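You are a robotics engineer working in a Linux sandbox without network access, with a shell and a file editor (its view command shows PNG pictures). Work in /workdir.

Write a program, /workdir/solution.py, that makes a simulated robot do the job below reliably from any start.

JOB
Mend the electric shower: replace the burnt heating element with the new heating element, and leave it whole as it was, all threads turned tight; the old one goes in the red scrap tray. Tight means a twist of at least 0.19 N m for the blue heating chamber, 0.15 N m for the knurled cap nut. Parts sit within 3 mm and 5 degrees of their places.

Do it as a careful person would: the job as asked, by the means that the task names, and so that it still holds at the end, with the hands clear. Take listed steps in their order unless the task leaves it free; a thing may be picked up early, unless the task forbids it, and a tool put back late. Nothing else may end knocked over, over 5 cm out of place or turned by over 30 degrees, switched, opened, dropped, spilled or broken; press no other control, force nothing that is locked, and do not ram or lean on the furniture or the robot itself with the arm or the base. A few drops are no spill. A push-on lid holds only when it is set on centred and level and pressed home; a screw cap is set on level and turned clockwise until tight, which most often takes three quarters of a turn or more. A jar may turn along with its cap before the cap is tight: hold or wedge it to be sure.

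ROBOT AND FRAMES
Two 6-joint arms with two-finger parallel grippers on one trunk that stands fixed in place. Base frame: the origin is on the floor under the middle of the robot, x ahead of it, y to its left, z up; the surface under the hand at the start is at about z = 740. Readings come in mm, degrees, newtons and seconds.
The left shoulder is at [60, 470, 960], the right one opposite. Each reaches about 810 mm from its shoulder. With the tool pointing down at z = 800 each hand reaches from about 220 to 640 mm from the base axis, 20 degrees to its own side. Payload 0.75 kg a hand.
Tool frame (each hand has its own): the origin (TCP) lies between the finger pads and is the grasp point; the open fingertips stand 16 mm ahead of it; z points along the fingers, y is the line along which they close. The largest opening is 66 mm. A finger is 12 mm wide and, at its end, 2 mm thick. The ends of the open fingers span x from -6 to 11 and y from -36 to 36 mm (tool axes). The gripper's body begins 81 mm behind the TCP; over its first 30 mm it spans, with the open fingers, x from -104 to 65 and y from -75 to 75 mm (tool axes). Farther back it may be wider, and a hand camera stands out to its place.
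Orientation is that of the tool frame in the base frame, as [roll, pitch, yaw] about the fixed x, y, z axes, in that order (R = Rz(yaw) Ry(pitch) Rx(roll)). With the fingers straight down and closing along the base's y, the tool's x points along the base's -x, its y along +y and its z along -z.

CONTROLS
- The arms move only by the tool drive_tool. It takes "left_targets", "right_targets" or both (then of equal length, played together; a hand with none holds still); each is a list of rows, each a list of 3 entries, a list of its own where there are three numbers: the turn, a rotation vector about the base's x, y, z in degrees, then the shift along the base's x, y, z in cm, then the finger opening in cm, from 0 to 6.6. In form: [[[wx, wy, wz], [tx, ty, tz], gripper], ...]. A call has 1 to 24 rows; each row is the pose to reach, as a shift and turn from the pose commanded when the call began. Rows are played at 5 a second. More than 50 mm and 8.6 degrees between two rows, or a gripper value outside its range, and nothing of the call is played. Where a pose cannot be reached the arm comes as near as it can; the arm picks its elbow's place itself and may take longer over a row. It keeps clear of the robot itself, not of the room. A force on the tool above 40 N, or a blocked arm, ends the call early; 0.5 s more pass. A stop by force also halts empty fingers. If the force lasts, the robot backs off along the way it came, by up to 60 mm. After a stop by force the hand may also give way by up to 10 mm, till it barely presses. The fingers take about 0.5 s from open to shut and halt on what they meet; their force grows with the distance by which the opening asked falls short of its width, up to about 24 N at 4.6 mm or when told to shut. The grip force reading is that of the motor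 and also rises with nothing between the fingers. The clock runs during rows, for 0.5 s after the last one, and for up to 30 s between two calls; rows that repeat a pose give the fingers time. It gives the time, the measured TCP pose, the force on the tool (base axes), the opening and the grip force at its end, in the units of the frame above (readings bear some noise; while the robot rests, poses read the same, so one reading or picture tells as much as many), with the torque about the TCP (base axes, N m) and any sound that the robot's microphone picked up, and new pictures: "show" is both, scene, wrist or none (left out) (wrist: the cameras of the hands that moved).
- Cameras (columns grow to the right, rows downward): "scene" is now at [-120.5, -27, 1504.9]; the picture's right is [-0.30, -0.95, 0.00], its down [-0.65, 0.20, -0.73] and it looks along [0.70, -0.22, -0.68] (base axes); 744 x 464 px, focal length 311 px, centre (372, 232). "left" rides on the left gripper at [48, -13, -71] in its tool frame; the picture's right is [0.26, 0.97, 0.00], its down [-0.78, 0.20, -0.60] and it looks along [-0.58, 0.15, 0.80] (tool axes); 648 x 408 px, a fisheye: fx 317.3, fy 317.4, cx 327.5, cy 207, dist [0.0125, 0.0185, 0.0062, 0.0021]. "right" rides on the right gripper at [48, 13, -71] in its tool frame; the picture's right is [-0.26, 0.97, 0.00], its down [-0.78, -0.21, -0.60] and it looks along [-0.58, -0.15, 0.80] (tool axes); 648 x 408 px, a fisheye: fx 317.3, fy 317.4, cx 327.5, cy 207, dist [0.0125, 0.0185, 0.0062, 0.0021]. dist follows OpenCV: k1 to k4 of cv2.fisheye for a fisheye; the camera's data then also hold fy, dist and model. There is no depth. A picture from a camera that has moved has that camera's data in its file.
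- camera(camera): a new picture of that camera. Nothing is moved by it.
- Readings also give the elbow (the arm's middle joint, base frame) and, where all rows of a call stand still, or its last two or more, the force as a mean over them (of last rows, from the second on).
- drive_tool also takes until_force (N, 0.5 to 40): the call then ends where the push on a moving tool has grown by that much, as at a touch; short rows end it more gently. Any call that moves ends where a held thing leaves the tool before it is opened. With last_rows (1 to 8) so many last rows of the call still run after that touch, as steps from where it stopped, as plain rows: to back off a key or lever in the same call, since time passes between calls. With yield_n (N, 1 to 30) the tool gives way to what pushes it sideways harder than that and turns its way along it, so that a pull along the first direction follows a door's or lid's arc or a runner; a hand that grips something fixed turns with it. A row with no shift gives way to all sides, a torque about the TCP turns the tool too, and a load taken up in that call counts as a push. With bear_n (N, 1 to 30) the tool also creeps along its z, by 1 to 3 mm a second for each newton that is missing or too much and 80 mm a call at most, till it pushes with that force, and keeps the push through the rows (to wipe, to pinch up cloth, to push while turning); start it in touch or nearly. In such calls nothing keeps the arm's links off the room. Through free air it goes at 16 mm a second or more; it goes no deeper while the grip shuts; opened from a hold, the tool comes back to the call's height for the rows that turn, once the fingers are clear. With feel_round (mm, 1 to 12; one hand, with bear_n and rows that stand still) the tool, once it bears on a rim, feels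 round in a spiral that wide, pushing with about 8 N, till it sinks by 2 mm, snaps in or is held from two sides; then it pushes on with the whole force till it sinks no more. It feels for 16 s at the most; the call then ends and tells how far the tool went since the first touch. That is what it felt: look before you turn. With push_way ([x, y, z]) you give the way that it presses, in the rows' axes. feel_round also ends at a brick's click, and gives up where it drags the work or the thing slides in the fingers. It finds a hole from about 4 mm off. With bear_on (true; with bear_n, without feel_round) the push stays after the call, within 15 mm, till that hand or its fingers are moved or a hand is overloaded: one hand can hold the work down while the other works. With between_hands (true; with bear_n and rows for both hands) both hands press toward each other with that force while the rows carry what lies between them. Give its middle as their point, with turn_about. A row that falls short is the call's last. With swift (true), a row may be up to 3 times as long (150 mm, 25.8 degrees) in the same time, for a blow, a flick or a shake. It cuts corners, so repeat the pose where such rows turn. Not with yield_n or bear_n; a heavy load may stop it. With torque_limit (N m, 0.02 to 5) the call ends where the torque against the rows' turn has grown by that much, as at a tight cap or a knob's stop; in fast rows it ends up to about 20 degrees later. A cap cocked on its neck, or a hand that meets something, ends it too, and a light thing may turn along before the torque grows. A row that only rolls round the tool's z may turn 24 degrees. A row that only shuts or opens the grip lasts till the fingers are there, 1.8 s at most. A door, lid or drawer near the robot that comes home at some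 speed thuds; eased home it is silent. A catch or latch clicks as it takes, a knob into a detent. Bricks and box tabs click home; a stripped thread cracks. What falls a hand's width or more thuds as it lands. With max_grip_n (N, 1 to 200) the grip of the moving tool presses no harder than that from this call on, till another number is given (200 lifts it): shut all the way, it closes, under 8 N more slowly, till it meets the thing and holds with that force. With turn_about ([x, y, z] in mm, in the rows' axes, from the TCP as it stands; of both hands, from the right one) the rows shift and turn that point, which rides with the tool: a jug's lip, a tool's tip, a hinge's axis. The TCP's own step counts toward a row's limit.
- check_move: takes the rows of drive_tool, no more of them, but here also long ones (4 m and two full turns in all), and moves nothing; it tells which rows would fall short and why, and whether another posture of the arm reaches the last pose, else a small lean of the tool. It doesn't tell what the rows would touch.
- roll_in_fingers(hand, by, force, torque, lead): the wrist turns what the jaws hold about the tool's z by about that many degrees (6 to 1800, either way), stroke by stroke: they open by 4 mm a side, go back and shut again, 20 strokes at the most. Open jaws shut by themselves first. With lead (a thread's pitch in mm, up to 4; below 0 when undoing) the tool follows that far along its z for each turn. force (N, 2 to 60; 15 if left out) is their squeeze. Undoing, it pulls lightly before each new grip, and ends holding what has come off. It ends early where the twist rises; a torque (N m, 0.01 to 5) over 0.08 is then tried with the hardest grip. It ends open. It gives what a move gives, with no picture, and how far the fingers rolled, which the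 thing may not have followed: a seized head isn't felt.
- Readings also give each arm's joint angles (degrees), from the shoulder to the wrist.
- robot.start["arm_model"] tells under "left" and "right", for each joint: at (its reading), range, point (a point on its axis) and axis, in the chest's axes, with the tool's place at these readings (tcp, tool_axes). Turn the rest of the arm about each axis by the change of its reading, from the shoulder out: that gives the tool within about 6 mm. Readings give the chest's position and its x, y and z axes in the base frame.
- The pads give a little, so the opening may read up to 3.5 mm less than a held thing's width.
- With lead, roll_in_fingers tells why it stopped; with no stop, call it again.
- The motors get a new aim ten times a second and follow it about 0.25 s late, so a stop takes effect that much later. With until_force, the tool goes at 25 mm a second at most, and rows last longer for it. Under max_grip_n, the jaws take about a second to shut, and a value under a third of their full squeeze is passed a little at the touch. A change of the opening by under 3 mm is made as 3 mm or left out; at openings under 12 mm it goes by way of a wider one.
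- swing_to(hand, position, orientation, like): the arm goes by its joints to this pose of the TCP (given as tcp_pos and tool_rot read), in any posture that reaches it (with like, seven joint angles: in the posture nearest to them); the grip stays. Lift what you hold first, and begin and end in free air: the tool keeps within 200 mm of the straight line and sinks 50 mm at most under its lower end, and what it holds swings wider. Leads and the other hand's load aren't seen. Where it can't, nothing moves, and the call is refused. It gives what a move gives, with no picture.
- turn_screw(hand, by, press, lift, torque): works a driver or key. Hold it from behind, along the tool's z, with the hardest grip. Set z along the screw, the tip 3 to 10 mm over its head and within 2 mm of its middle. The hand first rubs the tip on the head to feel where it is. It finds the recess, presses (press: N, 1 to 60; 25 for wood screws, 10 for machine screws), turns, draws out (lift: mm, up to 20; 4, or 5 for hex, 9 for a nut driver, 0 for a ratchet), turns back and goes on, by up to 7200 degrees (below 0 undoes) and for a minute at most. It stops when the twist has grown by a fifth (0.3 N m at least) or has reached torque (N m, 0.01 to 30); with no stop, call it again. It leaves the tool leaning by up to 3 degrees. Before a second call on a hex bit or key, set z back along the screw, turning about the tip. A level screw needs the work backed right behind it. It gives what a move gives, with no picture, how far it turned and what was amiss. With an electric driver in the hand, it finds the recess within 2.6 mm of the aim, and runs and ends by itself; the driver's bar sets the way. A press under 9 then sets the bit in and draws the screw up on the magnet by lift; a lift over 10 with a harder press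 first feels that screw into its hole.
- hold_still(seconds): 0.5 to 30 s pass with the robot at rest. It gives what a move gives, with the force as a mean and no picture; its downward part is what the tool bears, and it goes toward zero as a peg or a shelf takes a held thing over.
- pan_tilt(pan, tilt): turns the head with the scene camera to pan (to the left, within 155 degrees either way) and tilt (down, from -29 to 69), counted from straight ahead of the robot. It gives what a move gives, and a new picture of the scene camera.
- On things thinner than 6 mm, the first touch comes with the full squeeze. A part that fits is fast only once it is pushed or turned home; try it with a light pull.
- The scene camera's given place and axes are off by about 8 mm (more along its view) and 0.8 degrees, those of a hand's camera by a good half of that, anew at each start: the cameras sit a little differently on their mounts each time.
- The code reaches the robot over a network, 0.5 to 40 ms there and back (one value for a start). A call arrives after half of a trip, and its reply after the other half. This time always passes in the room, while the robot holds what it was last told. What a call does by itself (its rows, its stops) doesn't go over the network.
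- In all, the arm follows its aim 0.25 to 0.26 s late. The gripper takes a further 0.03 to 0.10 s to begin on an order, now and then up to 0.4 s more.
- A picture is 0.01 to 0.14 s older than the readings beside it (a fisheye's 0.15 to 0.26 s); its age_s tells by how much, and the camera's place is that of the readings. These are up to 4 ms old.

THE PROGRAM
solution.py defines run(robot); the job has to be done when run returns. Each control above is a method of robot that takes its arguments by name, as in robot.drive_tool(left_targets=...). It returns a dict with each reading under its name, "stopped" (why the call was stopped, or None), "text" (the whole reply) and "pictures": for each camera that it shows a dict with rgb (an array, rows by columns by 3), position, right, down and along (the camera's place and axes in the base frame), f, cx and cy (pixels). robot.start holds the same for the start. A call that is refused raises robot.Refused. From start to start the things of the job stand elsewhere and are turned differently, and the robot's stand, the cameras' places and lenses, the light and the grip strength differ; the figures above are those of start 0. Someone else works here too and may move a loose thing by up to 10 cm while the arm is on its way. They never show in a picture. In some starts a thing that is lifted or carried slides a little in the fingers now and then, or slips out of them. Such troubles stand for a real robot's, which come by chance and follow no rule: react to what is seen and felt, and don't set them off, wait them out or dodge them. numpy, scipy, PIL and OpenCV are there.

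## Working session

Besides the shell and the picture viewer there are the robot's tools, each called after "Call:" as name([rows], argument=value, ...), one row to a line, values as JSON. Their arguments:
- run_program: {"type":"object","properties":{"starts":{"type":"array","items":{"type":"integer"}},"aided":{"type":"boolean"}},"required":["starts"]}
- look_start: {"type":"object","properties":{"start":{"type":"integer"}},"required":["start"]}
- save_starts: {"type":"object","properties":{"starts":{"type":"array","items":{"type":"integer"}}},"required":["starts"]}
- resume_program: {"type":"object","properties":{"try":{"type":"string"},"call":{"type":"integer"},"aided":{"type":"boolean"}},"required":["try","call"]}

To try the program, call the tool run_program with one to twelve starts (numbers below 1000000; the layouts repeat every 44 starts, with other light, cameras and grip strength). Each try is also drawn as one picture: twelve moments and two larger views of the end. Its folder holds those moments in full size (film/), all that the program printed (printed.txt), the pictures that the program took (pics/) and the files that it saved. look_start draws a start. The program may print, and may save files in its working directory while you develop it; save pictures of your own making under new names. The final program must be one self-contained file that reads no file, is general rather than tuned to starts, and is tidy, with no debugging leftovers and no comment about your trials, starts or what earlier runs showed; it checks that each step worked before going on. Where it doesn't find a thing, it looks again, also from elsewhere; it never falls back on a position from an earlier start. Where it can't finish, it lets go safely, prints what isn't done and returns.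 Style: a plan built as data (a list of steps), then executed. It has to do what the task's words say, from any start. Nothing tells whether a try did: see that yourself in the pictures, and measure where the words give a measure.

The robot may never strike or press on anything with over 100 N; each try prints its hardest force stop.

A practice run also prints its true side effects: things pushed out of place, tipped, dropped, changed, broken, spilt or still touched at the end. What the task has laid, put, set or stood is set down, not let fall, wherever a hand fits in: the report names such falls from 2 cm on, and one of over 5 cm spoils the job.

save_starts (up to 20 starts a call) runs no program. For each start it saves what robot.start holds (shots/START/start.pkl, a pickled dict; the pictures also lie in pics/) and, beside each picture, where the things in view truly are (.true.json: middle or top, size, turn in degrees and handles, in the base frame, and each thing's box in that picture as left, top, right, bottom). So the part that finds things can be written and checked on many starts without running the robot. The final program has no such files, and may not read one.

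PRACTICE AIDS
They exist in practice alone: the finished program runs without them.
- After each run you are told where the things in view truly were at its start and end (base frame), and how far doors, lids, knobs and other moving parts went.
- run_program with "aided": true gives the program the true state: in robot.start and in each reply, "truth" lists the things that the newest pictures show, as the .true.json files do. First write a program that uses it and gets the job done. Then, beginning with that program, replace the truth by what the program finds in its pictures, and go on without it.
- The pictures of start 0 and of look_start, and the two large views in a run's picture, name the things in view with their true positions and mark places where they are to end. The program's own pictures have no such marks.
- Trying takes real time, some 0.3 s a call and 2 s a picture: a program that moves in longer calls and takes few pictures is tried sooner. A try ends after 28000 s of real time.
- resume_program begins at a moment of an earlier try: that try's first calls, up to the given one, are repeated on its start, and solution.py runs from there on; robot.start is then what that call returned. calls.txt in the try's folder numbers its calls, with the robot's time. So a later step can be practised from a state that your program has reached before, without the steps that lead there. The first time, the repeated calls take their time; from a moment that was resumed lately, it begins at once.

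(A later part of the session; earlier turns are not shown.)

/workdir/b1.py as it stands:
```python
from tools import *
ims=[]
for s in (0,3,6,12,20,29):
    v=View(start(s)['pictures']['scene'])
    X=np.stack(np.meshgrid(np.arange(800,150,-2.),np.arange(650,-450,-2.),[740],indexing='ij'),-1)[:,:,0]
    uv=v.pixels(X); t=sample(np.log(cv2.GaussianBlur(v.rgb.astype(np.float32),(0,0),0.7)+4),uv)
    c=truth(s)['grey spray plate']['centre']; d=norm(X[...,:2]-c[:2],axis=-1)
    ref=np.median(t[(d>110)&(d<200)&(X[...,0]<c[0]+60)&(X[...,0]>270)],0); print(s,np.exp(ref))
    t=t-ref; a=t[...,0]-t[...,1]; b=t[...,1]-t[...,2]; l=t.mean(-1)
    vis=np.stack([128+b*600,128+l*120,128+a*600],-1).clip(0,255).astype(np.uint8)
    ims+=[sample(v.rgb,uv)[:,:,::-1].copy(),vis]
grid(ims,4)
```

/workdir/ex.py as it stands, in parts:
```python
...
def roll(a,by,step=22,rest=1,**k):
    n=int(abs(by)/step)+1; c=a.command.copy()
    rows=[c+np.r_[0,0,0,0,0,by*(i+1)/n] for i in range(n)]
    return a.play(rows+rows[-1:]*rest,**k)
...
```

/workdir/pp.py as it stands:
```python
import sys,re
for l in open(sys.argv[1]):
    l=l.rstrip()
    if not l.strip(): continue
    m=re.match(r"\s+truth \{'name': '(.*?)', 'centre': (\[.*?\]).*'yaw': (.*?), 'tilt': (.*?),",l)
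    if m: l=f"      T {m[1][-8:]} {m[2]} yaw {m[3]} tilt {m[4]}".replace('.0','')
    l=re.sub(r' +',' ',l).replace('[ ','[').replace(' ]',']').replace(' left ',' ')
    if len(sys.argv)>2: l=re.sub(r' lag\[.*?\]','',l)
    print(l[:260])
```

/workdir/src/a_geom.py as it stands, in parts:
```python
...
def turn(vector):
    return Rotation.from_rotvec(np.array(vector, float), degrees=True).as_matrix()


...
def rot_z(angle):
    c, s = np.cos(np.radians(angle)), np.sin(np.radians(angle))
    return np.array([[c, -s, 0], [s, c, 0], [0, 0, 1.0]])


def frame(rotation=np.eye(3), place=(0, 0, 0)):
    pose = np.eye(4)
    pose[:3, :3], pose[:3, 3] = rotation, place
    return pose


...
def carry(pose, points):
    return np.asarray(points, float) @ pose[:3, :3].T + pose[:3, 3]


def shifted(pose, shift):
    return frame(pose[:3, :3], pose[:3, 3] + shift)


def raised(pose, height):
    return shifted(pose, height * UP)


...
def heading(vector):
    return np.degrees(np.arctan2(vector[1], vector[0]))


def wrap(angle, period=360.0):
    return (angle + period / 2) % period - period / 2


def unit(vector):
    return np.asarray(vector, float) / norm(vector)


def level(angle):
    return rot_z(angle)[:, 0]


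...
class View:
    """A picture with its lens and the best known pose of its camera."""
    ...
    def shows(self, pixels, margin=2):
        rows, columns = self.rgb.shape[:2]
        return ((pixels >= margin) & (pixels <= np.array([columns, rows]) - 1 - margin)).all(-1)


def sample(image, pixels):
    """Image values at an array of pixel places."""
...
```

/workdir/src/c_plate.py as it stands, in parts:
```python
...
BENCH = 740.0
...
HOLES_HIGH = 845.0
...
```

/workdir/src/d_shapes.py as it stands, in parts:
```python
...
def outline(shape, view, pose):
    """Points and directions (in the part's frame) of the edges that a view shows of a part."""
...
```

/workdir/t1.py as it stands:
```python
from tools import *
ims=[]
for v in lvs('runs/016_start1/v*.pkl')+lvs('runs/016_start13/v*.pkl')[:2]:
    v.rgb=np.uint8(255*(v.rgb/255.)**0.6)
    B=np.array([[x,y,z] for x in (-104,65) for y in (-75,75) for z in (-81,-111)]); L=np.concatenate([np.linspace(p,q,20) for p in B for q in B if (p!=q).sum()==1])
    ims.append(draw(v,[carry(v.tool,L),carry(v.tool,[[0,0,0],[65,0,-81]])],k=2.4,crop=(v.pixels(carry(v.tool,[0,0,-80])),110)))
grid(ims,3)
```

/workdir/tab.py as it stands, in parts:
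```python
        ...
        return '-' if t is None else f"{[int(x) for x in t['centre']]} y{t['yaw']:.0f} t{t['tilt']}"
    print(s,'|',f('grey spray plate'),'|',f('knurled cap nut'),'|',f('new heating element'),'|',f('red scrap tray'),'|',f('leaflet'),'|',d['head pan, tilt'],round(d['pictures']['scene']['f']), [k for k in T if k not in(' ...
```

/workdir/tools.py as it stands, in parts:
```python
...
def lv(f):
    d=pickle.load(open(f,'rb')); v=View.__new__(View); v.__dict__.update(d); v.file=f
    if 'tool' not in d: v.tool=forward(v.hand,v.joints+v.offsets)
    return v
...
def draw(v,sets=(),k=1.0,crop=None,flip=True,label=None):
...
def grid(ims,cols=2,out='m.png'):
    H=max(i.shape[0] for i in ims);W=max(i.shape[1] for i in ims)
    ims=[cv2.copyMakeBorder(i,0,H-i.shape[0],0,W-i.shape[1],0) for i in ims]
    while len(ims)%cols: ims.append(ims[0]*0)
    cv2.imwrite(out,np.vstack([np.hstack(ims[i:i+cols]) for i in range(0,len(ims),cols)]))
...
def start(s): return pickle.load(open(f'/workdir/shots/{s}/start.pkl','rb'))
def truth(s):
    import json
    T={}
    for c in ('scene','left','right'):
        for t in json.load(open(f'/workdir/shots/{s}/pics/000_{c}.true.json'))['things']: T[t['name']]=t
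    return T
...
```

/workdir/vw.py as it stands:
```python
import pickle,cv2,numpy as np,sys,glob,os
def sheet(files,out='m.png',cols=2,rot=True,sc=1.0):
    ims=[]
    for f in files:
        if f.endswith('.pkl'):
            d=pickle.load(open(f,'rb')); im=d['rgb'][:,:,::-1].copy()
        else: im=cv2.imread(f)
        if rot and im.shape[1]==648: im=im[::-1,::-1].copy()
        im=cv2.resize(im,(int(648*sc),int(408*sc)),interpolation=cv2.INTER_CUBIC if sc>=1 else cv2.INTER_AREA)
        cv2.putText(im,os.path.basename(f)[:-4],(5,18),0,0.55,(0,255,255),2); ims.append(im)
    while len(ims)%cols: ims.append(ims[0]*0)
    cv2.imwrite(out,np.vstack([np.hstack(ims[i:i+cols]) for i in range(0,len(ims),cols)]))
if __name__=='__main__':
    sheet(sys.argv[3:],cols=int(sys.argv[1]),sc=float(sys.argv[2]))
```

View /workdir/m.png

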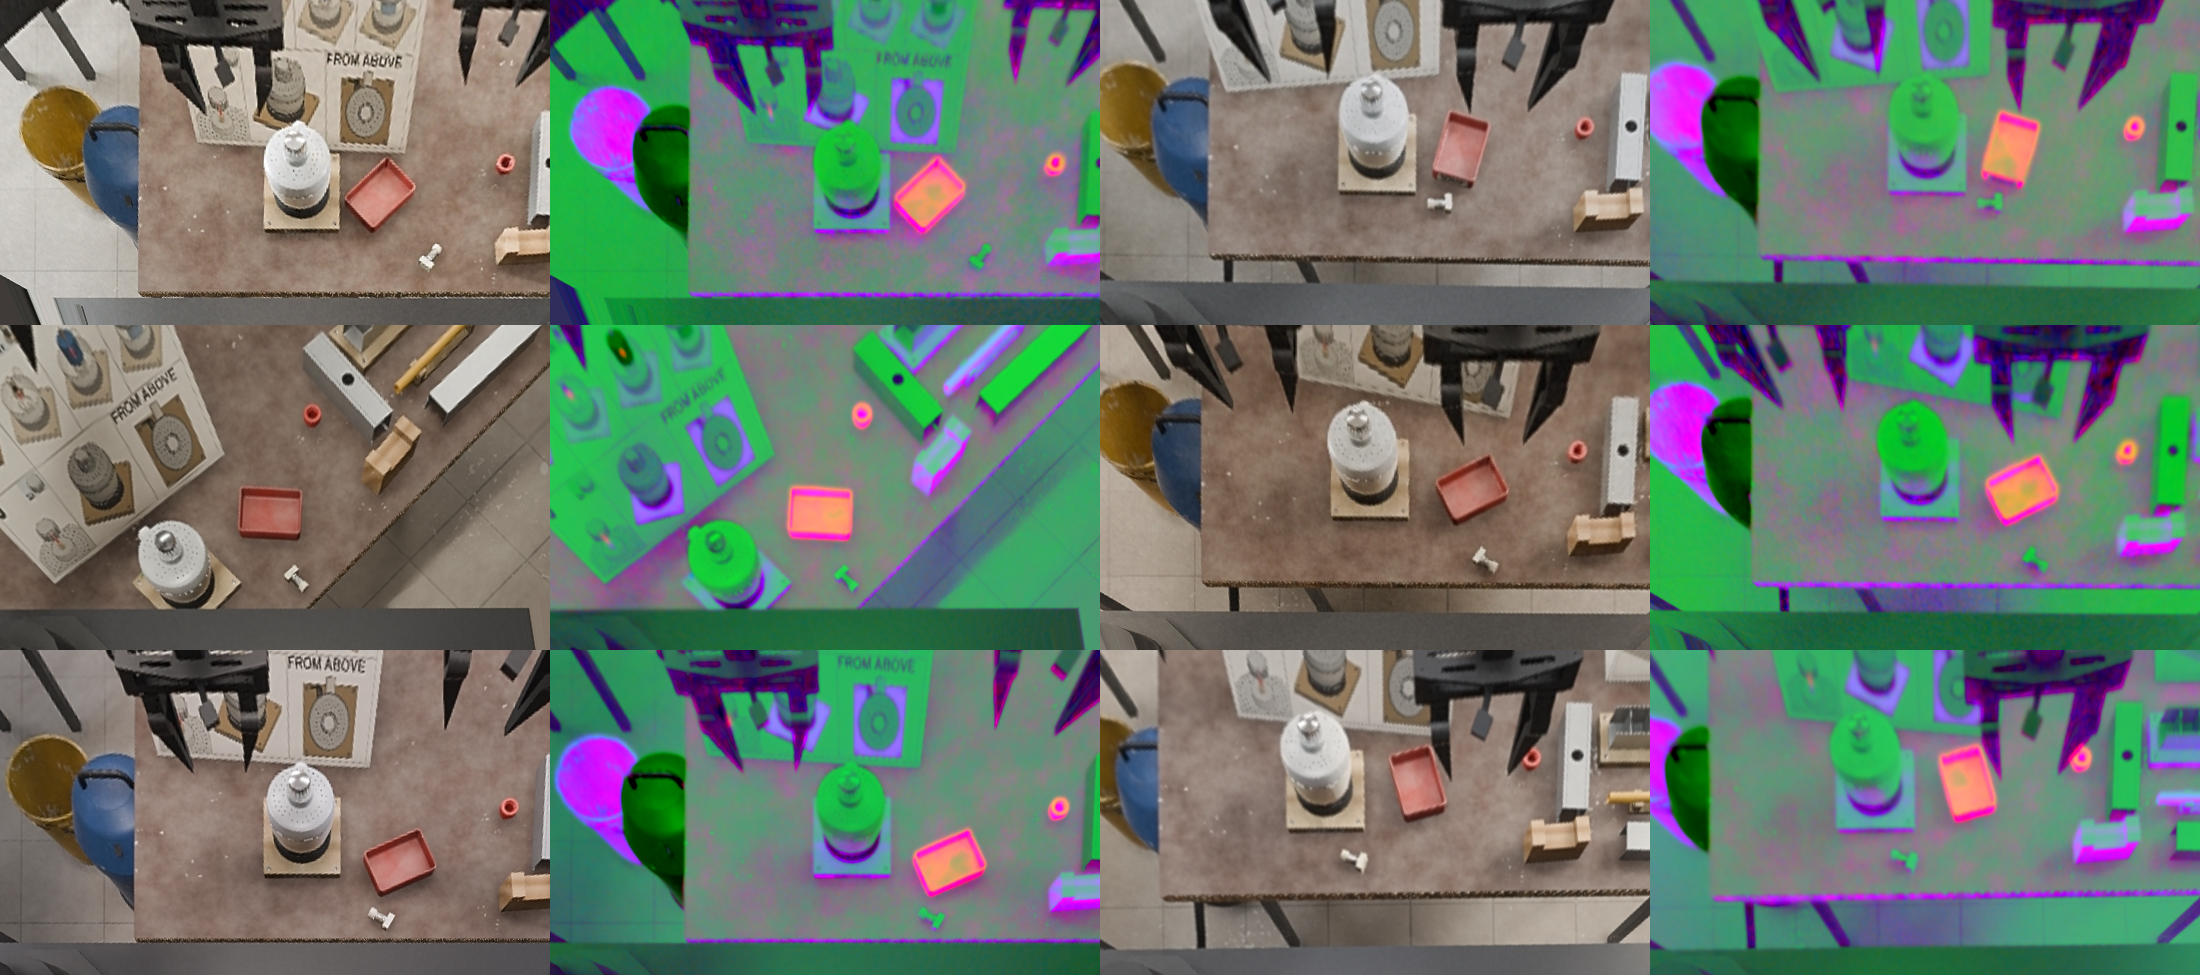

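```bash
cd /workdir && python3 pp.py runs/016_start1/printed.txt | sed -n '/low t=/,/J3+/p' | head -30; python3 pp.py runs/015_start4/printed.txt x | sed -n '1,75p' | cut -c1-200
```

```text
low t=38.9 p[330. 330.78 775.34] tilt[0.08 0.18] yaw-27.1 F[-0.1 -0.1 0.6] T[0.02 0.05 -0.01] w0.0 18.0 lag[0.17 0.3 -0.05 0.22 0.3 -0.22]
touch t=41.4 p[329.04 331.36 756.45] tilt[-0.25 0.39] yaw-27.2 F[-1.8 0. 6.5] T[-0.01 -0.05 0.] w0.0 17.8 lag[0.17 -1.8 0.72 0.17 2.78 -0.31] stopped in row 10 (left hand): the force on the tool changed by as much as was asked; the commanded pose now lies on t
stopped in row 10 (left hand): the force on the tool changed by as much as was asked; the commanded pose now lies on the row's line, as far along as the tool got
still t=42.1 p[329.05 331.29 756.45] tilt[-0.26 0.38] yaw-27.2 F[-0.4 -1. 1.2] T[-0.04 -0.02 0.] w0.0 17.5 lag[0. 0. -0. 0.03 -0. 0.03]
up t=43.3 p[331.8 330.67 770.05] tilt[0.39 -0.1] yaw-27.3 F[1. 0.1 -2.] T[-0.06 -0.07 -0.01] w0.0 17.9 lag[-0.21 0.96 -0.02 0.3 0.12 -0.59]
up t=44.4 p[337.38 328.85 786.1] tilt[1.66 -0.5] yaw-27.0 F[-0.6 -0.3 -1.] T[0.02 0.05 0.01] w0.0 18.2 lag[-0.24 0.71 0.31 -0.11 0.21 0.01]
up t=45.5 p[341.66 325.89 801.96] tilt[2.72 -1.21] yaw-27.0 F[0.9 0.8 -2.1] T[-0.02 -0.06 -0.01] w0.0 17.8 lag[-0.21 0.78 0.33 0.18 0.18 -0.2]
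up free t=46.4 p[346.38 323.84 821.04] tilt[3.71 -1.64] yaw-27.0 F[0.5 0.7 -1.6] T[-0.02 -0.03 0.] w0.0 17.7 lag[-0.12 2. 0.7 0.08 -0.15 -0.11]
low t=48.5 p[330.99 331.21 762.43] tilt[0.13 -0.01] yaw-27.2 F[0.8 0.6 0.8] T[0.04 0.04 -0.05] w0.0 17.5 lag[-0.12 0.3 -0.05 -0.15 0.3 0.18]
J2+ t=49.2 p[330.26 331.46 760.47] tilt[0.11 -0.] yaw-27.2 F[0.3 0.1 1.] T[0.04 0.07 -0.02] w0.0 18.4 lag[-0.1 0.3 0.1 -0.14 0.17 0.18]
J2+ t=49.9 p[330.17 331.54 758.79] tilt[0.1 0.01] yaw-27.2 F[-0.1 0. 1.6] T[0.07 0.05 -0.05] w0.0 18.3 lag[-0.11 0.31 0.11 -0.14 0.16 0.18]
J2+ t=50.6 p[329.47 331.33 757.31] tilt[-0.02 0.06] yaw-27.3 F[-0.2 -0.1 0.8] T[0.03 0.02 -0.03] w0.0 17.4 lag[-0.01 0.28 0.13 -0.15 0.3 0.18]
J2+ t=51.3 p[329.2 331.43 756.55] tilt[-0.06 0.08] yaw-27.3 F[-0.1 1.7 4.9] T[0.03 0.09 0.01] w0.0 17.7 lag[-0.01 0.11 0.15 -0.14 0.49 0.18]
J2+ t=52.0 p[329.29 331.51 756.44] tilt[-0.02 0.07] yaw-27.3 F[-3.2 2.8 12.2] T[0.08 0.13 0.02] w0.0 17.3 lag[-0.02 -0.18 0.18 -0.15 0.72 0.18]
J2+ t=52.7 p[329.35 331.61 756.46] tilt[0. 0.05] yaw-27.3 F[-4.7 4.2 18.1] T[0.15 0.24 -0.01] w0.0 17.4 lag[-0.05 -0.49 0.19 -0.14 0.99 0.17]
J2+ t=53.4 p[329.47 331.59 756.48] tilt[0.03 0.04] yaw-27.3 F[-7.2 6.5 27.2] T[0.19 0.3 -0.05] w0.0 17.5 lag[-0.06 -0.79 0.19 -0.15 1.26 0.17]
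J3+ t=54.2 p[329.48 331.67 756.44] tilt[0.06 0.02] yaw-27.3 F[-6.4 6.2 31.3] T[0.2 0.39 -0.01] w0.0 18.0 lag[-0.07 -0.8 -0.07 -0.15 1.2 0.17]
1798306079.8001065
at t=416.9 p[366.74 0.28 786.48] tilt[-0.12 0.41] yaw-51.7 F[-0.3 0.9 0.] T[0.06 0.05 0.03] w39.9 0.2
grip t=418.1 p[366.94 0.07 786.76] tilt[-0.09 0.38] yaw-51.7 F[-0.2 1.2 0.7] T[0.03 0.01 -0.01] w16.4 28.8
 T element [371, -5, 878] yaw -142 tilt 0
over t=427.0 p[422.43 146.9 843.96] tilt[0.34 0.1] yaw0.5 F[0.4 0. -2.9] T[0.01 0.05 -0.01] w16.4 29.1
 T element [428, 145, 824] yaw -90 tilt 1
 touch 841.0 t=428.7 p[421.67 146.47 840.84] tilt[-0.04 0.02] yaw0.0 F[-0.6 -0.6 1.8] T[0.05 0. -0.03] w16.4 28.9
 touch 839.5 t=429.6 p[421.74 146.38 840.02] tilt[-0.06 0.01] yaw0.0 F[-1. 0.5 6.4] T[0.17 0.05 0.] w16.4 28.9
 touch 838.0 t=430.5 p[421.74 146.38 840.02] tilt[-0.06 0.01] yaw0.0 F[-1.5 0.8 8.4] T[0.17 0.08 0.01] w16.4 29.1
 touch 836.5 t=431.4 p[422.22 146.19 839.94] tilt[0.02 -0.07] yaw-0.0 F[-1.9 2.9 10.1] T[0.14 0.14 0.02] w16.4 29.5
 touch 835.0 t=432.6 p[422.54 146.27 839.83] tilt[0.13 -0.05] yaw-0.2 F[-2.4 1.5 10.9] T[0.11 0.17 0.] w16.4 28.8
 touch 833.5 t=433.7 p[426.08 146.21 839.16] tilt[0.79 -0.63] yaw0.3 F[0.2 -0.1 12.9] T[0.09 -0.02 -0.06] w16.6 29.1
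 touch 832.0 t=435.0 p[425.98 146.18 839.16] tilt[0.83 -0.57] yaw0.1 F[1.2 -0.5 12.3] T[0.14 0.04 0.03] w16.6 29.0
 touch 830.5 t=436.3 p[426.11 146.13 839.14] tilt[0.9 -0.59] yaw0.0 F[0.3 0.6 14.1] T[0.14 0.09 0.02] w16.6 29.2
 T element [430, 144, 820] yaw -91 tilt 7
pull t=438.4 p[425.61 146.38 839.16] tilt[0.65 -0.62] yaw0.1 F[2.7 -0.9 7.1] T[-0.02 -0.15 -0.01] w16.6 28.9
pull t=439.5 p[423.21 147.33 835.92] tilt[0.13 -0.27] yaw0.3 F[3.3 -2.1 1.6] T[-0.08 -0.09 0.] w16.4 29.0
pull t=440.4 p[422.16 147.59 838.72] tilt[-0.04 0.21] yaw-0.4 F[0.3 0.1 -2.2] T[-0.03 -0.06 0.01] w16.4 28.9
pull t=441.4 p[420.65 146.67 842.34] tilt[-0.18 0.08] yaw-0.1 F[-0.3 0.3 -1.8] T[0. -0.05 -0.01] w16.4 29.0
pull t=442.3 p[422.53 146.04 845.29] tilt[0.33 -0.24] yaw-0.2 F[1.7 -0.8 -1.8] T[0.04 0.05 0.03] w16.4 28.7
pull t=443.2 p[421.72 147.01 846.85] tilt[-0.08 0.15] yaw0.1 F[-0.5 0.4 -1.4] T[-0.02 -0.04 -0.01] w16.4 29.0
pull t=444.1 p[421.78 146.24 848.82] tilt[-0.03 -0.13] yaw0.1 F[0.3 -0.7 -1.3] T[0.02 -0.07 -0.01] w16.4 29.0
over2 t=447.8 p[423.93 146.33 842.91] tilt[0.09 -0.36] yaw0.2 F[2.3 -2.7 -0.5] T[0.06 0.04 0.] w16.4 29.2
 T element [428, 144, 823] yaw -91 tilt 5
 touch 841.0 t=449.4 p[423.16 148.22 840.13] tilt[-0.15 0.42] yaw0.4 F[-2.8 2.4 -0.3] T[-0.07 0.01 0.02] w16.4 28.9
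 touch 839.5 t=450.4 p[425.22 145.82 840.06] tilt[0.43 -0.09] yaw0.1 F[0.1 1.2 1.1] T[-0.01 0. -0.01] w16.4 29.2
 touch 838.0 t=451.3 p[423.47 147.09 838.2] tilt[-0.18 0.22] yaw-0.0 F[0.5 -0.3 0.7] T[-0.02 -0.05 0.02] w16.4 29.4
 touch 836.5 t=452.2 p[423.63 146.9 837.21] tilt[-0.15 0.07] yaw-0.0 F[0.4 0.4 1.8] T[0.06 0.08 0.02] w16.4 29.5
 touch 835.0 t=453.1 p[422.94 147.15 834.53] tilt[-0.26 0.29] yaw0.2 F[0.5 -0.7 1.7] T[-0.02 0.04 -0.01] w16.4 29.5
 touch 833.5 t=454.1 p[422.87 146.57 832.62] tilt[-0.04 0.07] yaw0.2 F[-0.5 0. 3.2] T[0.06 0.07 0.03] w16.4 28.4
 T element [427, 145, 813] yaw -91 tilt 5
felt t=471.4 p[421.48 145.91 830.95] tilt[-0.37 0.29] yaw-0.6 F[-6.1 5.5 8.9] T[0.12 0.22 0.07] w16.4 29.1
the tool went since the first touch: [-1.4, -0.5, -1.1]
 T element [426, 144, 812] yaw -91 tilt 2
after t=472.1 p[421.63 145.88 830.96] tilt[-0.38 0.29] yaw-0.8 F[-6.3 4.4 9.7] T[0.14 0.17 0.05] w16.4 28.9
open t=474.8 p[421.61 145.97 831.26] tilt[-0.39 0.32] yaw-0.8 F[-1.2 1.1 -0.7] T[-0.06 -0.04 -0.01] w40.3 0.1
 T element [425, 145, 812] yaw -92 tilt 0
STATE ins call 381
at t=499.4 p[319.54 350.6 790.75] tilt[0.24 -0.15] yaw125.5 F[0. -0.4 -0.2] T[-0.04 -0.03 0.03] w65.9 0.0
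grip t=501.1 p[320.25 350.74 790.72] tilt[0.42 -0.17] yaw125.5 F[-0.9 0.5 -0.7] T[-0.05 -0.04 0.02] w53.3 28.8
 T chamber [322, 350, 894] yaw -43 tilt 0
over t=508.5 p[421.69 147.49 848.67] tilt[-0.17 0.2] yaw108.4 F[-0.2 -0.4 0.8] T[-0.03 -0.03 -0.01] w53.3 28.8
 T chamber [425, 145, 838] yaw -60 tilt 0
 touch 848.0 t=510.2 p[420.99 147.03 848.4] tilt[-0.2 0.23] yaw108.3 F[-0.1 0.3 0.1] T[0.02 -0.03 -0.02] w53.3 28.9
 touch 846.5 t=511.1 p[420.88 147.4 846.72] tilt[-0.34 0.35] yaw108.3 F[-1.1 0.7 0.3] T[0.05 0.08 -0.01] w53.3 28.8
 touch 845.0 t=512.0 p[421.36 147.1 846.43] tilt[-0.21 0.26] yaw108.3 F[-0.3 0.3 0.8] T[0.07 0.03 -0.04] w53.3 29.0
 touch 843.5 t=512.9 p[421.85 146.81 844.44] tilt[-0.15 0.23] yaw108.3 F[-0.9 0. 4.2] T[0.19 -0.09 0.] w53.3 28.6
 touch 842.0 t=513.8 p[421.85 146.81 844.44] tilt[-0.15 0.23] yaw108.3 F[-0.9 0.7 6.4] T[0.2 -0.07 -0.01] w53.3 29.7
 T chamber [425, 145, 834] yaw -60 tilt 0
stroke 0 J6=-160 t=518.6 p[421.51 146.67 841.9] tilt[-0.01 0.07] yaw160.6 F[-0.8 0.3 5.2] T[0.13 -0.18 0.01] w53.3 28.8
 T chamber [425, 145, 832] yaw -7 tilt 0
regrip t=527.8 p[422.08 145.7 841.41] tilt[-0.18 0.12] yaw108.6 F[-1.3 2.9 0.] T[-0.05 -0.03 0.] w54.6 29.3
stroke 1 J6=-159 t=532.9 p[423. 146.14 839.26] tilt[0.01 0.63] yaw160.8 F[0.8 -1.3 0.] T[0.09 -0.05 0.04] w54.4 28.3
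 T chamber [425, 145, 829] yaw 47 tilt 0
regrip t=543.6 p[421.67 146.42 839.67] tilt[0.02 -0.22] yaw108.1 F[1.1 -0.2 -1.2] T[-0.11 -0.3 0.] w54.8 28.8
stroke 2 J6=55 t=546.2 p[421.41 146.75 838.9] tilt[-0.08 -0.09] yaw15.1 F[1. -1.5 0.9] T[-0.05 0.1 -0.21] w54.8 28.7 stopped in row 7 (left hand): the torque grew by the amount asked; the commanded po
 stopped in row 7 (left hand): the torque grew by the amount asked; the commanded pose is now the measured one
 T chamber [425, 145, 828] yaw -46 tilt 0
 tighten J6=54.8 t=547.1 p[421.43 146.66 838.92] tilt[-0.06 -0.09] yaw15.1 F[0.6 -0.2 0.] T[-0.08 -0.06 0.14] w54.8 29.1
 tighten J6=52.6 t=548.1 p[421.42 146.75 838.82] tilt[-0.07 -0.09] yaw12.9 F[1. -1.1 0.3] T[0.02 -0.08 0.25] w54.8 29.2
 tighten J6=49.8 t=549.0 p[421.41 146.75 838.82] tilt[-0.09 -0.1] yaw10.1 F[0.5 -1.6 0.] T[0.06 -0.09 0.3] w54.8 29.3
 tighten J6=46.8 t=549.9 p[421.45 146.81 838.81] tilt[-0.1 -0.1] yaw7.2 F[1.1 -1.6 -0.4] T[0.14 -0.09 0.35] w54.8 29.2
 tighten J6=44.0 t=550.8 p[421.43 146.89 838.8] tilt[-0.17 -0.15] yaw4.5 F[-0.1 -1. 0.6] T[0.12 -0.14 0.34] w54.8 29.0
 tighten J6=40.6 t=551.8 p[421.4 146.9 838.85] tilt[-0.18 -0.13] yaw1.0 F[0.7 -1.7 1.] T[0.23 -0.15 0.36] w54.8 28.9
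 tighten J6=39.3 t=552.7 p[421.41 146.85 838.83] tilt[-0.26 -0.17] yaw-0.2 F[0.7 -1. 0.2] T[0.19 -0.11 0.59] w54.8 28.6
 T chamber [425, 145, 828] yaw -61 tilt 0
 ease t=553.6 p[421.41 146.85 838.83] tilt[-0.26 -0.17] yaw-0.2 F[-0.3 -0.9 0.3] T[0.03 -0.11 0.25] w54.8 29.0
STATE chamon call 445
at t=567.9 p[421.03 330.46 781.98] tilt[0.19 0.02] yaw-21.2 F[-0.1 -0.6 -0.2] T[-0.04 -0.01 0.03] w59.8 0.1
grip t=569.5 p[420.71 329.92 782.1] tilt[0.13 0.01] yaw-21.1 F[-0.1 0.7 0.2] T[0.05 -0.06 0.] w42.0 29.2
 T ay plate [424, 329, 906] yaw -69 tilt 0
over t=576.7 p[421.19 146.52 894.78] tilt[0.21 -0.28] yaw-41.8 F[2.6 -3.2 -0.9] T[0.01 0.03 0.02] w42.0 29.1
 T ay plate [424, 144, 872] yaw -90 tilt 0
 touch 892.0 t=578.4 p[421.25 148.28 891.31] tilt[-0.24 0.43] yaw-41.8 F[-1.2 1.5 -0.1] T[0.02 0.05 0.04] w42.0 28.6
 touch 889.0 t=579.3 p[421.73 147.59 886.93] tilt[-0.34 0.48] yaw-41.8 F[-0.3 0.4 0.4] T[0.04 0.01 0.01] w42.0 29.0
```

```bash
cd /workdir && mkdir -p old && mv a?.py e?.py e1?.py t1.py lib0.py geo.py vw.py mont.py tab.py b1.py cal1.pkl old/ && python3 - <<'E'
from tools import *
# start heights, and the board's size from calibrated hand views
print([ (int(start(s)['left_tcp_pos'][2]),int(start(s)['right_tcp_pos'][2])) for s in range(44)])
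print([ (np.round(start(s)['left_tcp_pos'][:2]).astype(int).tolist(),np.round(start(s)['right_tcp_pos'][:2]).astype(int).tolist()) for s in range(0,44,3)])
vs=[lv(f) for f in ('runs/014_start4/v036_pins.pkl','runs/014_start4/v040_new.pkl','runs/014_start4/v043_new.pkl','runs/014_start4/v044_new.pkl','runs/014_start4/v035_burnt.pkl','runs/012_start4/v004_.pkl')]
P=frame(rot_z(-90),[421.8,146.75,740])
SH=((75,75,0,12),(52,0,12,28),(60,0,80,80))
ims=[]
for v in vs:
    p,w=outline(SH,v,P); ims.append(draw(v,[carry(P,p)[::2]]))
grid(ims,2)
E
```

```text
[(1039, 1017), (1066, 1054), (1123, 1060), (1061, 1064), (1111, 1065), (1072, 1016), (1099, 1035), (1130, 1074), (1119, 1016), (1016, 1017), (1070, 1079), (1065, 1017), (1074, 1080), (1071, 1068), (1017, 1065), (1017, 1016), (1046, 1062), (1015, 1039), (1047, 1016), (1049, 1105), (1017, 1089), (1077, 1040), (1046, 1016), (1017, 1045), (1017, 1049), (1058, 1016), (1100, 1016), (1075, 1088), (1071, 1050), (1113, 1049), (1045, 1042), (1093, 1059), (1016, 1017), (1017, 1016), (1105, 1015), (1145, 1016), (1135, 1016), (1085, 1074), (1058, 1050), (1057, 1112), (1065, 1040), (1082, 1015), (1096, 1015), (1078, 1015)]
[([337, 106], [398, -233]), ([316, 158], [279, -74]), ([314, 356], [395, -471]), ([336, 110], [321, -148]), ([311, 167], [271, -101]), ([358, 214], [347, -62]), ([360, 211], [341, -89]), ([302, 184], [323, -141]), ([372, 190], [279, -72]), ([262, 123], [262, -121]), ([310, 169], [332, -118]), ([419, 261], [335, -107]), ([274, 225], [347, -60]), ([274, 92], [312, -165]), ([343, 240], [348, -57])]
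```

View /workdir/m.png

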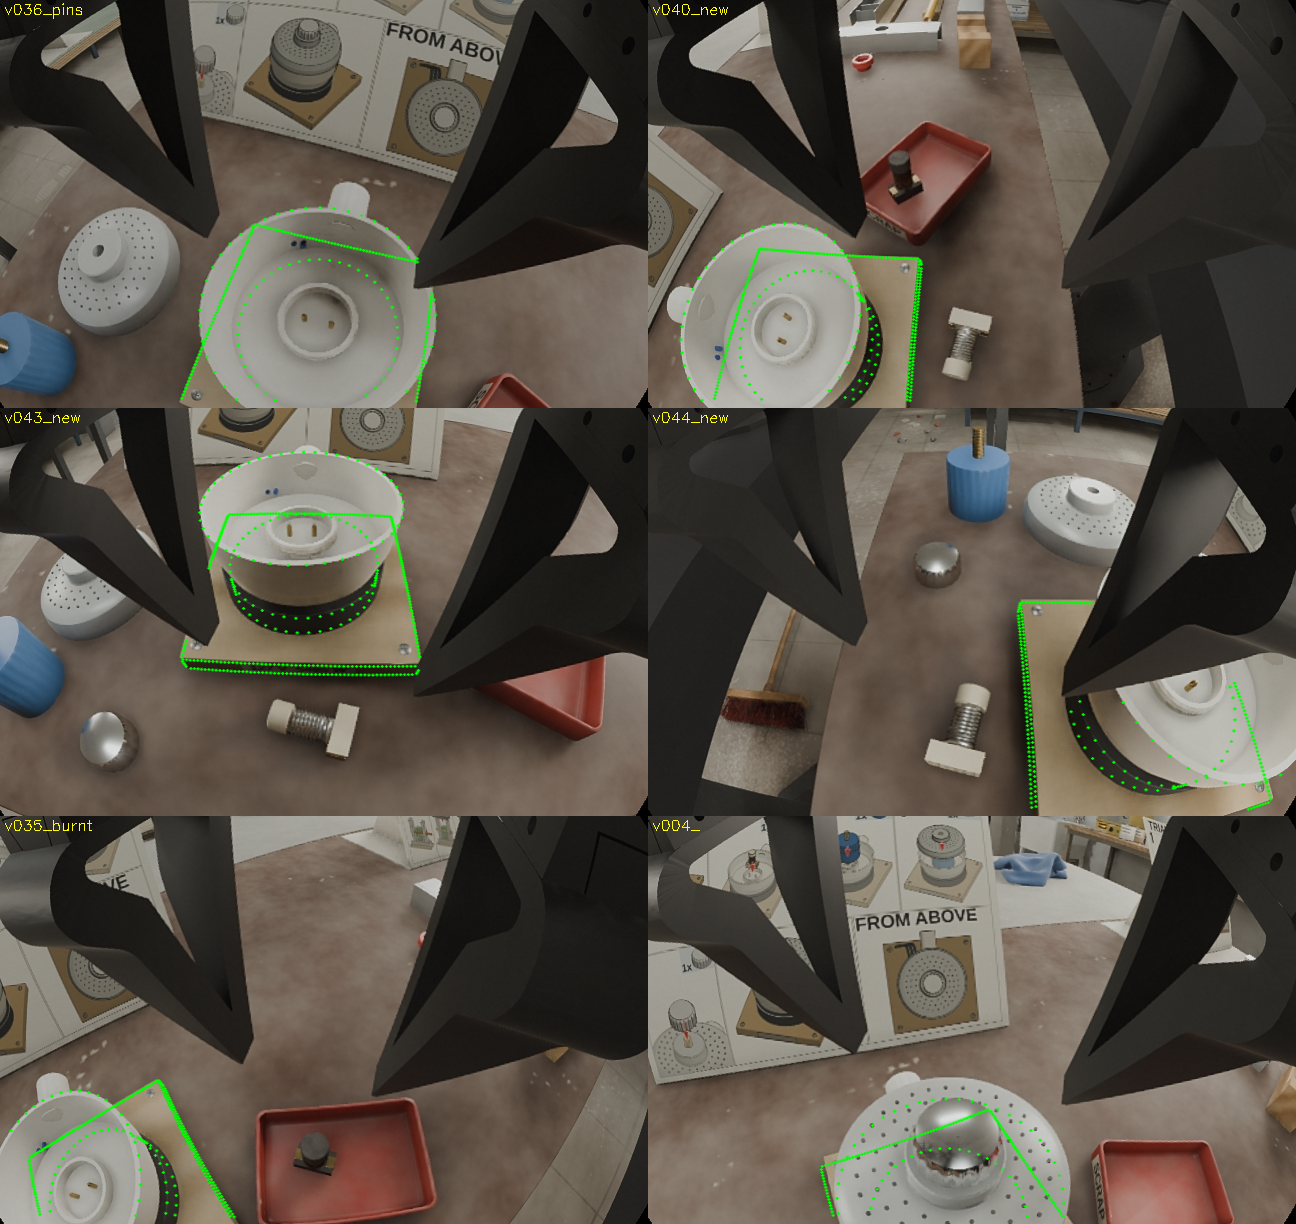

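```bash
cd /workdir && cat > src/d_shapes.py <<'E'
# ---------------------------------------------------------------- shapes and their outlines

# A shape is a stack of layers over its foot: (radius or half length, half width or 0 if round, from, to).
BASE = ((75.0, 75.0, 0.0, 14.0), (53.0, 0, 14.0, 34.0), (59.5, 0, 40.0, 80.0))
ELEMENT = ((14.1, 8.1, 0.0, 11.0), (7.0, 0, 11.0, 35.0), (8.9, 0, 35.0, 46.0))
CHAMBER = ((27.6, 0, 0.0, 53.0), (4.8, 0, 53.0, 80.3))
PLATE = ((60.0, 0, 0.0, 18.0), (47.0, 0, 18.0, 25.0), (21.8, 0, 25.0, 37.0))
NUT = ((18.0, 0, 0.0, 19.0),)
NUT_RIM = ((16.1, 0, 17.0, 17.0),)
TRAY = ((60.0, 42.5, 0.0, 24.0),)
FINGER_END = 16.0


def distance_to(shape, points):
    """Lower bound of the distance from points (in its frame) to a shape; below 0 inside."""
    x, y, z = np.moveaxis(points, -1, 0)
    round_ = np.hypot(x, y)
    return np.min([np.maximum(np.maximum(np.abs(x) - a, np.abs(y) - b) if b else round_ - a,
                              np.maximum(low - z, z - high)) for a, b, low, high in shape], axis=0)


def rims(shape, count=12):
    """Points round both ends of each layer of a shape."""
    angles = (np.arange(count) + 0.5) * 2 * np.pi / count
    circle = np.c_[np.cos(angles), np.sin(angles)]
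    square = np.clip(1.5 * circle, -1, 1)
    return np.array([np.c_[square * [a, b] if b else circle * a, np.full(count, height)]
                     for a, b, low, high in shape for height in (low, high)]).reshape(-1, 3)


def finger_section(back):
    """Least x, greatest x and thickness of a finger (tool axes) this far from its end."""
    return -3 - 0.13 * back, 8 + 0.23 * back, 2 + 0.38 * back


def within_fingers(points, width):
    x, y, back = points[..., 0], np.abs(points[..., 1]) - width / 2, FINGER_END + 1 - points[..., 2]
    low, high, thick = finger_section(back)
    return (back > 0) & (y > 0.5) & (y < thick + 1) & (x > low - 1) & (x < high + 2)


def outline(shape, view, pose, spacing=1.3):
    """Points and directions (in the part's frame) of the edges that a view shows of a part."""
    eye = carry(inv(pose), view.pose[:3, 3])
    points, ways = [], []

    def add_line(start, end):
        count = max(2, int(norm(np.subtract(end, start)) / spacing))
        points.append(np.linspace(start, end, count + 2)[1:-1])
        ways.append(np.tile(unit(np.subtract(end, start)), (count, 1)))

    for a, b, low, high in shape:
        if b:
            corners = [(a, b), (-a, b), (-a, -b), (a, -b)]
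            for corner, following in zip(corners, corners[1:] + corners[:1]):
                add_line((*corner, low), (*following, low))
                add_line((*corner, high), (*following, high))
        else:
            angles = np.linspace(0, 2 * np.pi, int(min(6.5 * a / spacing, 90)), endpoint=False)
            for height in {low, high}:
                points.append(np.c_[a * np.cos(angles), a * np.sin(angles), np.full(len(angles), height)])
                ways.append(np.c_[-np.sin(angles), np.cos(angles), 0 * angles])
            spread = np.degrees(np.arccos(min(1.0, a / max(norm(eye[:2]), 1e-6))))
            corners = [a * level(heading(eye) + side * spread)[:2] for side in (-1, 1) if spread and high > low]
        for corner in corners:
            add_line((*corner, low), (*corner, high))
    points, ways = np.concatenate(points), np.concatenate(ways)
    sight = (eye - points) / norm(eye - points, axis=1, keepdims=True)
    along = points[:, None] + sight[:, None] * np.geomspace(0.5, 140, 40)[:, None]
    hidden = (distance_to(shape, along) < -0.08).any(1)
    if view.tool is not None:
        lengths = np.linspace(20, 112, 36)[:, None]
        along = eye - sight[:, None] * np.minimum(lengths, norm(eye - points, axis=1)[:, None, None])
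        hidden |= within_fingers(carry(inv(view.tool) @ pose, along), view.width).any(1)
    shown = ~hidden & view.shows(view.pixels(carry(pose, points)), 6)
    return points[shown], ways[shown]


def drawn(view, pose, points, ways):
    """Pixels of edge points, and the direction across the edge at each."""
    pixels = view.pixels(carry(pose, points))
    along = view.pixels(carry(pose, points + 0.3 * ways)) - pixels
    return pixels, along[:, ::-1] * [1, -1] / (norm(along, axis=1, keepdims=True) + 1e-9)


def search_outline(view, shape, guesses, reach, step=1.5):
    """Slide each guessed pose over its level to where its outline lies best on edges; the best come first."""
    blur = max(0.3, 0.6 * step * view.focal[0] / norm(guesses[0][:3, 3] - view.pose[:3, 3]))
    smooth = cv2.GaussianBlur(view.tones, (0, 0), blur)
    by_row, by_column = (2.5 * np.hypot(blur, 0.8) * change for change in np.gradient(smooth, axis=(0, 1)))
    steps = np.arange(-reach, reach + 0.01, step)
    shifts = np.array([(x, y, 0) for x in steps for y in steps if np.hypot(x, y) <= reach + step / 2])
    results = []
    for pose in guesses:
        points, ways = outline(shape, view, pose, 2 * step)
        if len(points) < 10:
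            continue
        across = drawn(view, pose, points, ways)[1].astype(np.float32)[:, :, None]
        pixels = view.pixels(carry(pose, points) + shifts[:, None])
        right, down = sample(by_column, pixels), sample(by_row, pixels)
        crossing = norm(right * across[:, 0] + down * across[:, 1], axis=-1)
        running = norm(down * across[:, 0] - right * across[:, 1], axis=-1)
        score = (np.sqrt(np.clip(crossing - running, 0, 0.6)) * view.shows(pixels)).mean(1)
        results.append((score.max(), shifted(pose, shifts[score.argmax()])))
    return [pose for _, pose in sorted(results, key=lambda result: -result[0])]


def fit_outline(view, shape, pose, play, reaches=(7, 4, 2.5, 2)):
    """Move a part's pose, by about `play` along and about each base axis, onto the edges of a picture.

    Gives the share of the outline that lies on an edge, and the pose."""
    middle, six = carry(pose, [0, 0, shape[-1][3] * 0.7]), np.zeros(6)
    play = np.maximum(play, 1e-3)

    def moved(values):
        return frame(turn(values[3:]) @ pose[:3, :3], middle + values[:3] + turn(values[3:]) @ (pose[:3, 3] - middle))

    for reach in reaches:
        points, ways = outline(shape, view, moved(six))
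        if len(points) < 20:
            return 0.0, pose
        pixels, across = drawn(view, moved(six), points, ways)
        steps = np.arange(-reach, reach + 0.01, 0.25)
        places = pixels[:, None] + across[:, None] * steps[:, None]
        change = sample(view.tones, places + 0.6 * across[:, None]) - sample(view.tones, places - 0.6 * across[:, None])
        strength = norm(change, axis=-1)
        peaks = strength * (strength == ndimage.maximum_filter1d(strength, 5, axis=1))
        peaks[:, [0, -1]] = 0
        best = (np.sqrt(peaks) * np.exp(-(steps / reach) ** 2)).argmax(1)
        found, weight = places[np.arange(len(best)), best], np.minimum(peaks[np.arange(len(best)), best] / 0.12, 1)

        def misses(values):
            return ((view.pixels(carry(moved(values), points)) - found) * across).sum(1)

        def misfit(scaled):
            miss = misses(scaled * play)
            return np.r_[weight * miss / np.sqrt(1 + (miss / (0.3 * reach)) ** 2), 2 * scaled]

        six = least_squares(misfit, six / play, max_nfev=15).x * play
    return float(np.mean((np.abs(misses(six)) < 1.0) & (weight > 0.3))), moved(six)


E
cat > src/e_bench.py <<'E'
# ---------------------------------------------------------------- the bench, as the head camera shows it

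CELL = 2.0
CORNER = np.array([120.0, -600.0])
CELLS = CORNER + CELL * np.moveaxis(np.mgrid[:380, :650], 0, -1)
PLATFORM = ((187.0, 800.0, 0.0, 900.0),)
PLATFORM_SEEN = ((172.0, 800.0, 880.0, 890.0),)
RED = np.array([1.0, -1.7, 0.7], np.float32)


def on_cells(height):
    return np.dstack([CELLS, np.full(CELLS.shape[:2], height)])


def plan_view(view, height):
    """A picture's tones laid out on a level, and where it shows that level at all."""
    pixels = view.pixels(on_cells(height))
    return sample(view.tones, pixels), view.shows(pixels)


def cell_of(points):
    index = np.round((np.asarray(points)[..., :2] - CORNER) / CELL).astype(int)
    return tuple(np.moveaxis(np.clip(index, 0, np.array(CELLS.shape[:2]) - 1), -1, 0))


def depth_of(mask):
    """How far each cell lies inside a mask."""
    return CELL * cv2.distanceTransform(mask.astype(np.uint8), cv2.DIST_L2, 5)


def mean_over(image, inner, outer, shift=(0, 0)):
    """Mean of a plan view over a ring round each cell."""
    half = int(outer / CELL) + 1
    radii = CELL * np.hypot(*np.mgrid[-half:half + 1, -half:half + 1])
    ring = ((radii >= inner) & (radii <= outer)).astype(np.float32)
    means = cv2.filter2D(image.astype(np.float32), -1, ring / ring.sum())
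    return np.roll(means, np.round(-np.array(shift) / CELL).astype(int), (0, 1))


def peaks_of(score, least, apart):
    """Places of the local maxima of a plan view, the highest first."""
    tops = (score == ndimage.maximum_filter(score, int(apart / CELL))) & (score > least)
    return CELLS[tops][np.argsort(-score[tops])]


def find_shower(view):
    """Pose of the shower's board: a light plate over a dark base, on a square board."""
    light, shown = plan_view(view, HOLES_HIGH - 3)
    light, low = light.mean(2), plan_view(view, BENCH + 22)[0].mean(2)
    plate = mean_over(light, 25, 52)
    spread = np.sqrt(np.maximum(mean_over(light ** 2, 25, 52) - plate ** 2, 0))
    base = np.mean([mean_over(low, 0, 3, 53 * level(angle)[:2]) for angle in range(150, 211, 15)], axis=0)
    score = (plate - 0.5 * base - 2 * spread - 0.5 * mean_over(light, 66, 78)) * (depth_of(shown) > 70)
    shape = BASE + ((60.0, 0, 81.0, 99.0),)
    fits = [fit_outline(view, shape, search_outline(view, shape, [frame(rot_z(yaw), np.r_[place, BENCH])
                                                                  for yaw in range(0, 90, 6)], 12, 2.5)[0],
                        [4, 4, 0, 0, 0, 4], (2.5, 2, 1.5)) for place in peaks_of(score, 0.1, 80)[:3]]
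    quality, pose = max(fits, key=lambda fit: fit[0], default=(0, None))
    print("shower", [(round(q, 2), p[:2, 3], round(float(score[cell_of(p[:, 3])]), 2)) for q, p in fits])  # DEBUG
    return pose if quality > 0.5 else None


def find_tray(view):
    """Pose of the red tray, or None. Black (the robot) counts neither for it nor against it."""
    tones, shown = plan_view(view, BENCH + 14)
    known = shown & (tones.mean(2) > 4.25)
    red = (tones @ RED > 0.17) & (tones[..., 0] - tones[..., 1] > 0.24) & shown
    votes = np.where(red, 1.0, -1.0 * known).astype(np.float32)
    offsets = CELL * np.moveaxis(np.mgrid[-45:46, -45:46], 0, -1)
    best = (-1.0, None)
    for yaw in range(0, 180, 5):
        outside = (np.abs(offsets @ rot_z(yaw)[:2, :2]) - TRAY[0][:2]).max(-1)
        inside, round_ = (outside < 0).astype(np.float32), ((outside > 3) & (outside < 12)).astype(np.float32)
        score = (cv2.filter2D(votes, -1, inside) - cv2.filter2D(red.astype(np.float32), -1, round_)) / inside.sum()
        if score.max() > best[0]:
            best = (score.max(), frame(rot_z(yaw), np.r_[CELLS.reshape(-1, 2)[score.argmax()], BENCH]))
    print("tray", round(float(best[0]), 2), best[1][:2, 3], heading(best[1][:, 0]))  # DEBUG
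    return best[1] if best[0] > 0.3 else None


class Thing:
    def __init__(self, name, shape, pose=None):
        self.name, self.shape, self.pose = name, shape, pose

    def shadow(self, view):
        """The cells of the bench that it hides from a camera."""
        mask, eye = np.zeros(CELLS.shape[:2], np.uint8), view.pose[:3, 3]
        for layer in self.shape:
            rays = carry(self.pose, rims([layer], 24)) - eye
            corners = (eye + rays * (BENCH - eye[2]) / rays[:, 2:])[:, :2]
            cv2.fillConvexPoly(mask, cv2.convexHull(np.round((corners - CORNER) / CELL).astype(np.int32)[:, ::-1]), 1)
        return mask > 0


class Bench:
    """Known things with their shapes, and a map of what is bare bench and what may stand on the rest."""

    def __init__(self, things):
        self.things = things + [Thing("platform", PLATFORM, np.eye(4))]
        self.bare = self.odd = self.hidden = self.tones = None
        self.heights = np.zeros(CELLS.shape[:2])

    def standing(self, but=()):
        return [thing for thing in self.things if thing.pose is not None and thing not in but]

    def read(self, view):
        """Sort the cells into bare, hidden by known things, and odd; odd ones get a cautious height."""
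        tones, shown = plan_view(view, BENCH)
        things = np.any([thing.shadow(view) for thing in self.standing()[:-1]], axis=0)
        away = depth_of(~things)
        self.hidden = (away < 7) | Thing("", PLATFORM_SEEN, np.eye(4)).shadow(view)
        near = (away > 10) & (away < 40) & shown & ~self.hidden
        near &= tones @ RED > np.percentile(tones[near] @ RED, 30)
        self.tones = tones = tones - np.median(tones[near], axis=0)
        light = tones.mean(2)
        plain = ((np.abs(tones @ RED) < 0.04) & (np.abs(tones[..., 1] - tones[..., 2]) < 0.07)
                 & (light > -0.7) & (light < 0.3) & (np.hypot(*np.gradient(light)) < 0.045) & shown & ~self.hidden)
        labels, count = ndimage.label(~plain)
        plain |= (np.bincount(labels.ravel()) * CELL ** 2 < 300)[labels]
        labels, count = ndimage.label(depth_of(plain) > 3)
        touching = np.bincount(labels[near], minlength=count + 1) > 30
        self.bare = depth_of(~(touching[labels] & (labels > 0))) < 5
        self.odd = ~self.bare & ~self.hidden
        solid = depth_of(depth_of(self.odd) <= 3) < 5
        self.heights = np.where(solid, np.minimum(15 + 1.5 * depth_of(~self.bare), 270), 0)

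    def room(self, points, but=()):
        """Distance from each point to the nearest thing."""
        height = self.heights[cell_of(points)]
        return np.min([np.where(height > 0, 0.7 * (points[:, 2] - BENCH - height), 99)]
                      + [distance_to(thing.shape, carry(inv(thing.pose), points)) for thing in self.standing(but)], 0)


E
cat > t_scene.py <<'E'
from tools import *
import sys
ims=[]
for s in (map(int,sys.argv[1:]) if len(sys.argv)>1 else range(44)):
    v=View(start(s)['pictures']['scene']); T=truth(s); t0=time.time()
    print('--',s)
    P=find_shower(v); c=np.array(T['grey spray plate']['centre'][:2])
    if P is None: print('NO SHOWER',c); continue
    err=P[:2,3]-c; v.pose=shifted(v.pose,np.r_[-err,0]); P=shifted(P,np.r_[-err,0])
    R=find_tray(v); tt=T['red scrap tray']
    print('   err',err,round(wrap(heading(P[:,0])-T['grey spray plate']['yaw'],90),1),'tray',None if R is None else (R[:2,3]-tt['centre'][:2],round(wrap(heading(R[:,0])-tt['yaw']-90,180))),round(time.time()-t0,1))
    b=Bench([Thing('b',BASE,P),Thing('p',PLATE,raised(P,81)),Thing('n',NUT,raised(P,118)),Thing('t',TRAY,R)]); b.read(v)
    im=sample(v.rgb,v.pixels(on_cells(740)))[:,:,::-1].astype(float)
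    im[b.bare]=im[b.bare]*0.6+[0,90,0]; im[b.hidden]=im[b.hidden]*0.6+[100,0,0]; im[b.heights>0]=im[b.heights>0]*0.6+[0,0,100]
    ims.append(cv2.putText(im.clip(0,255).astype(np.uint8)[310::-1,:80:-1].copy(),str(s),(5,20),0,0.7,(0,255,255),2))
for i in range(0,len(ims),16): grid(ims[i:i+16],4,f'm{i//16}.png')
E
python3 t_scene.py 2>&1 | paste - - - - | cut -c1-260
```

```text
-- 0	Traceback (most recent call last):	  File "/workdir/t_scene.py", line 7, in <module>	    P=find_shower(v); c=np.array(T['grey spray plate']['centre'][:2])
  File "<string>", line 615, in find_shower	ValueError: too many values to unpack (expected 2)		
```

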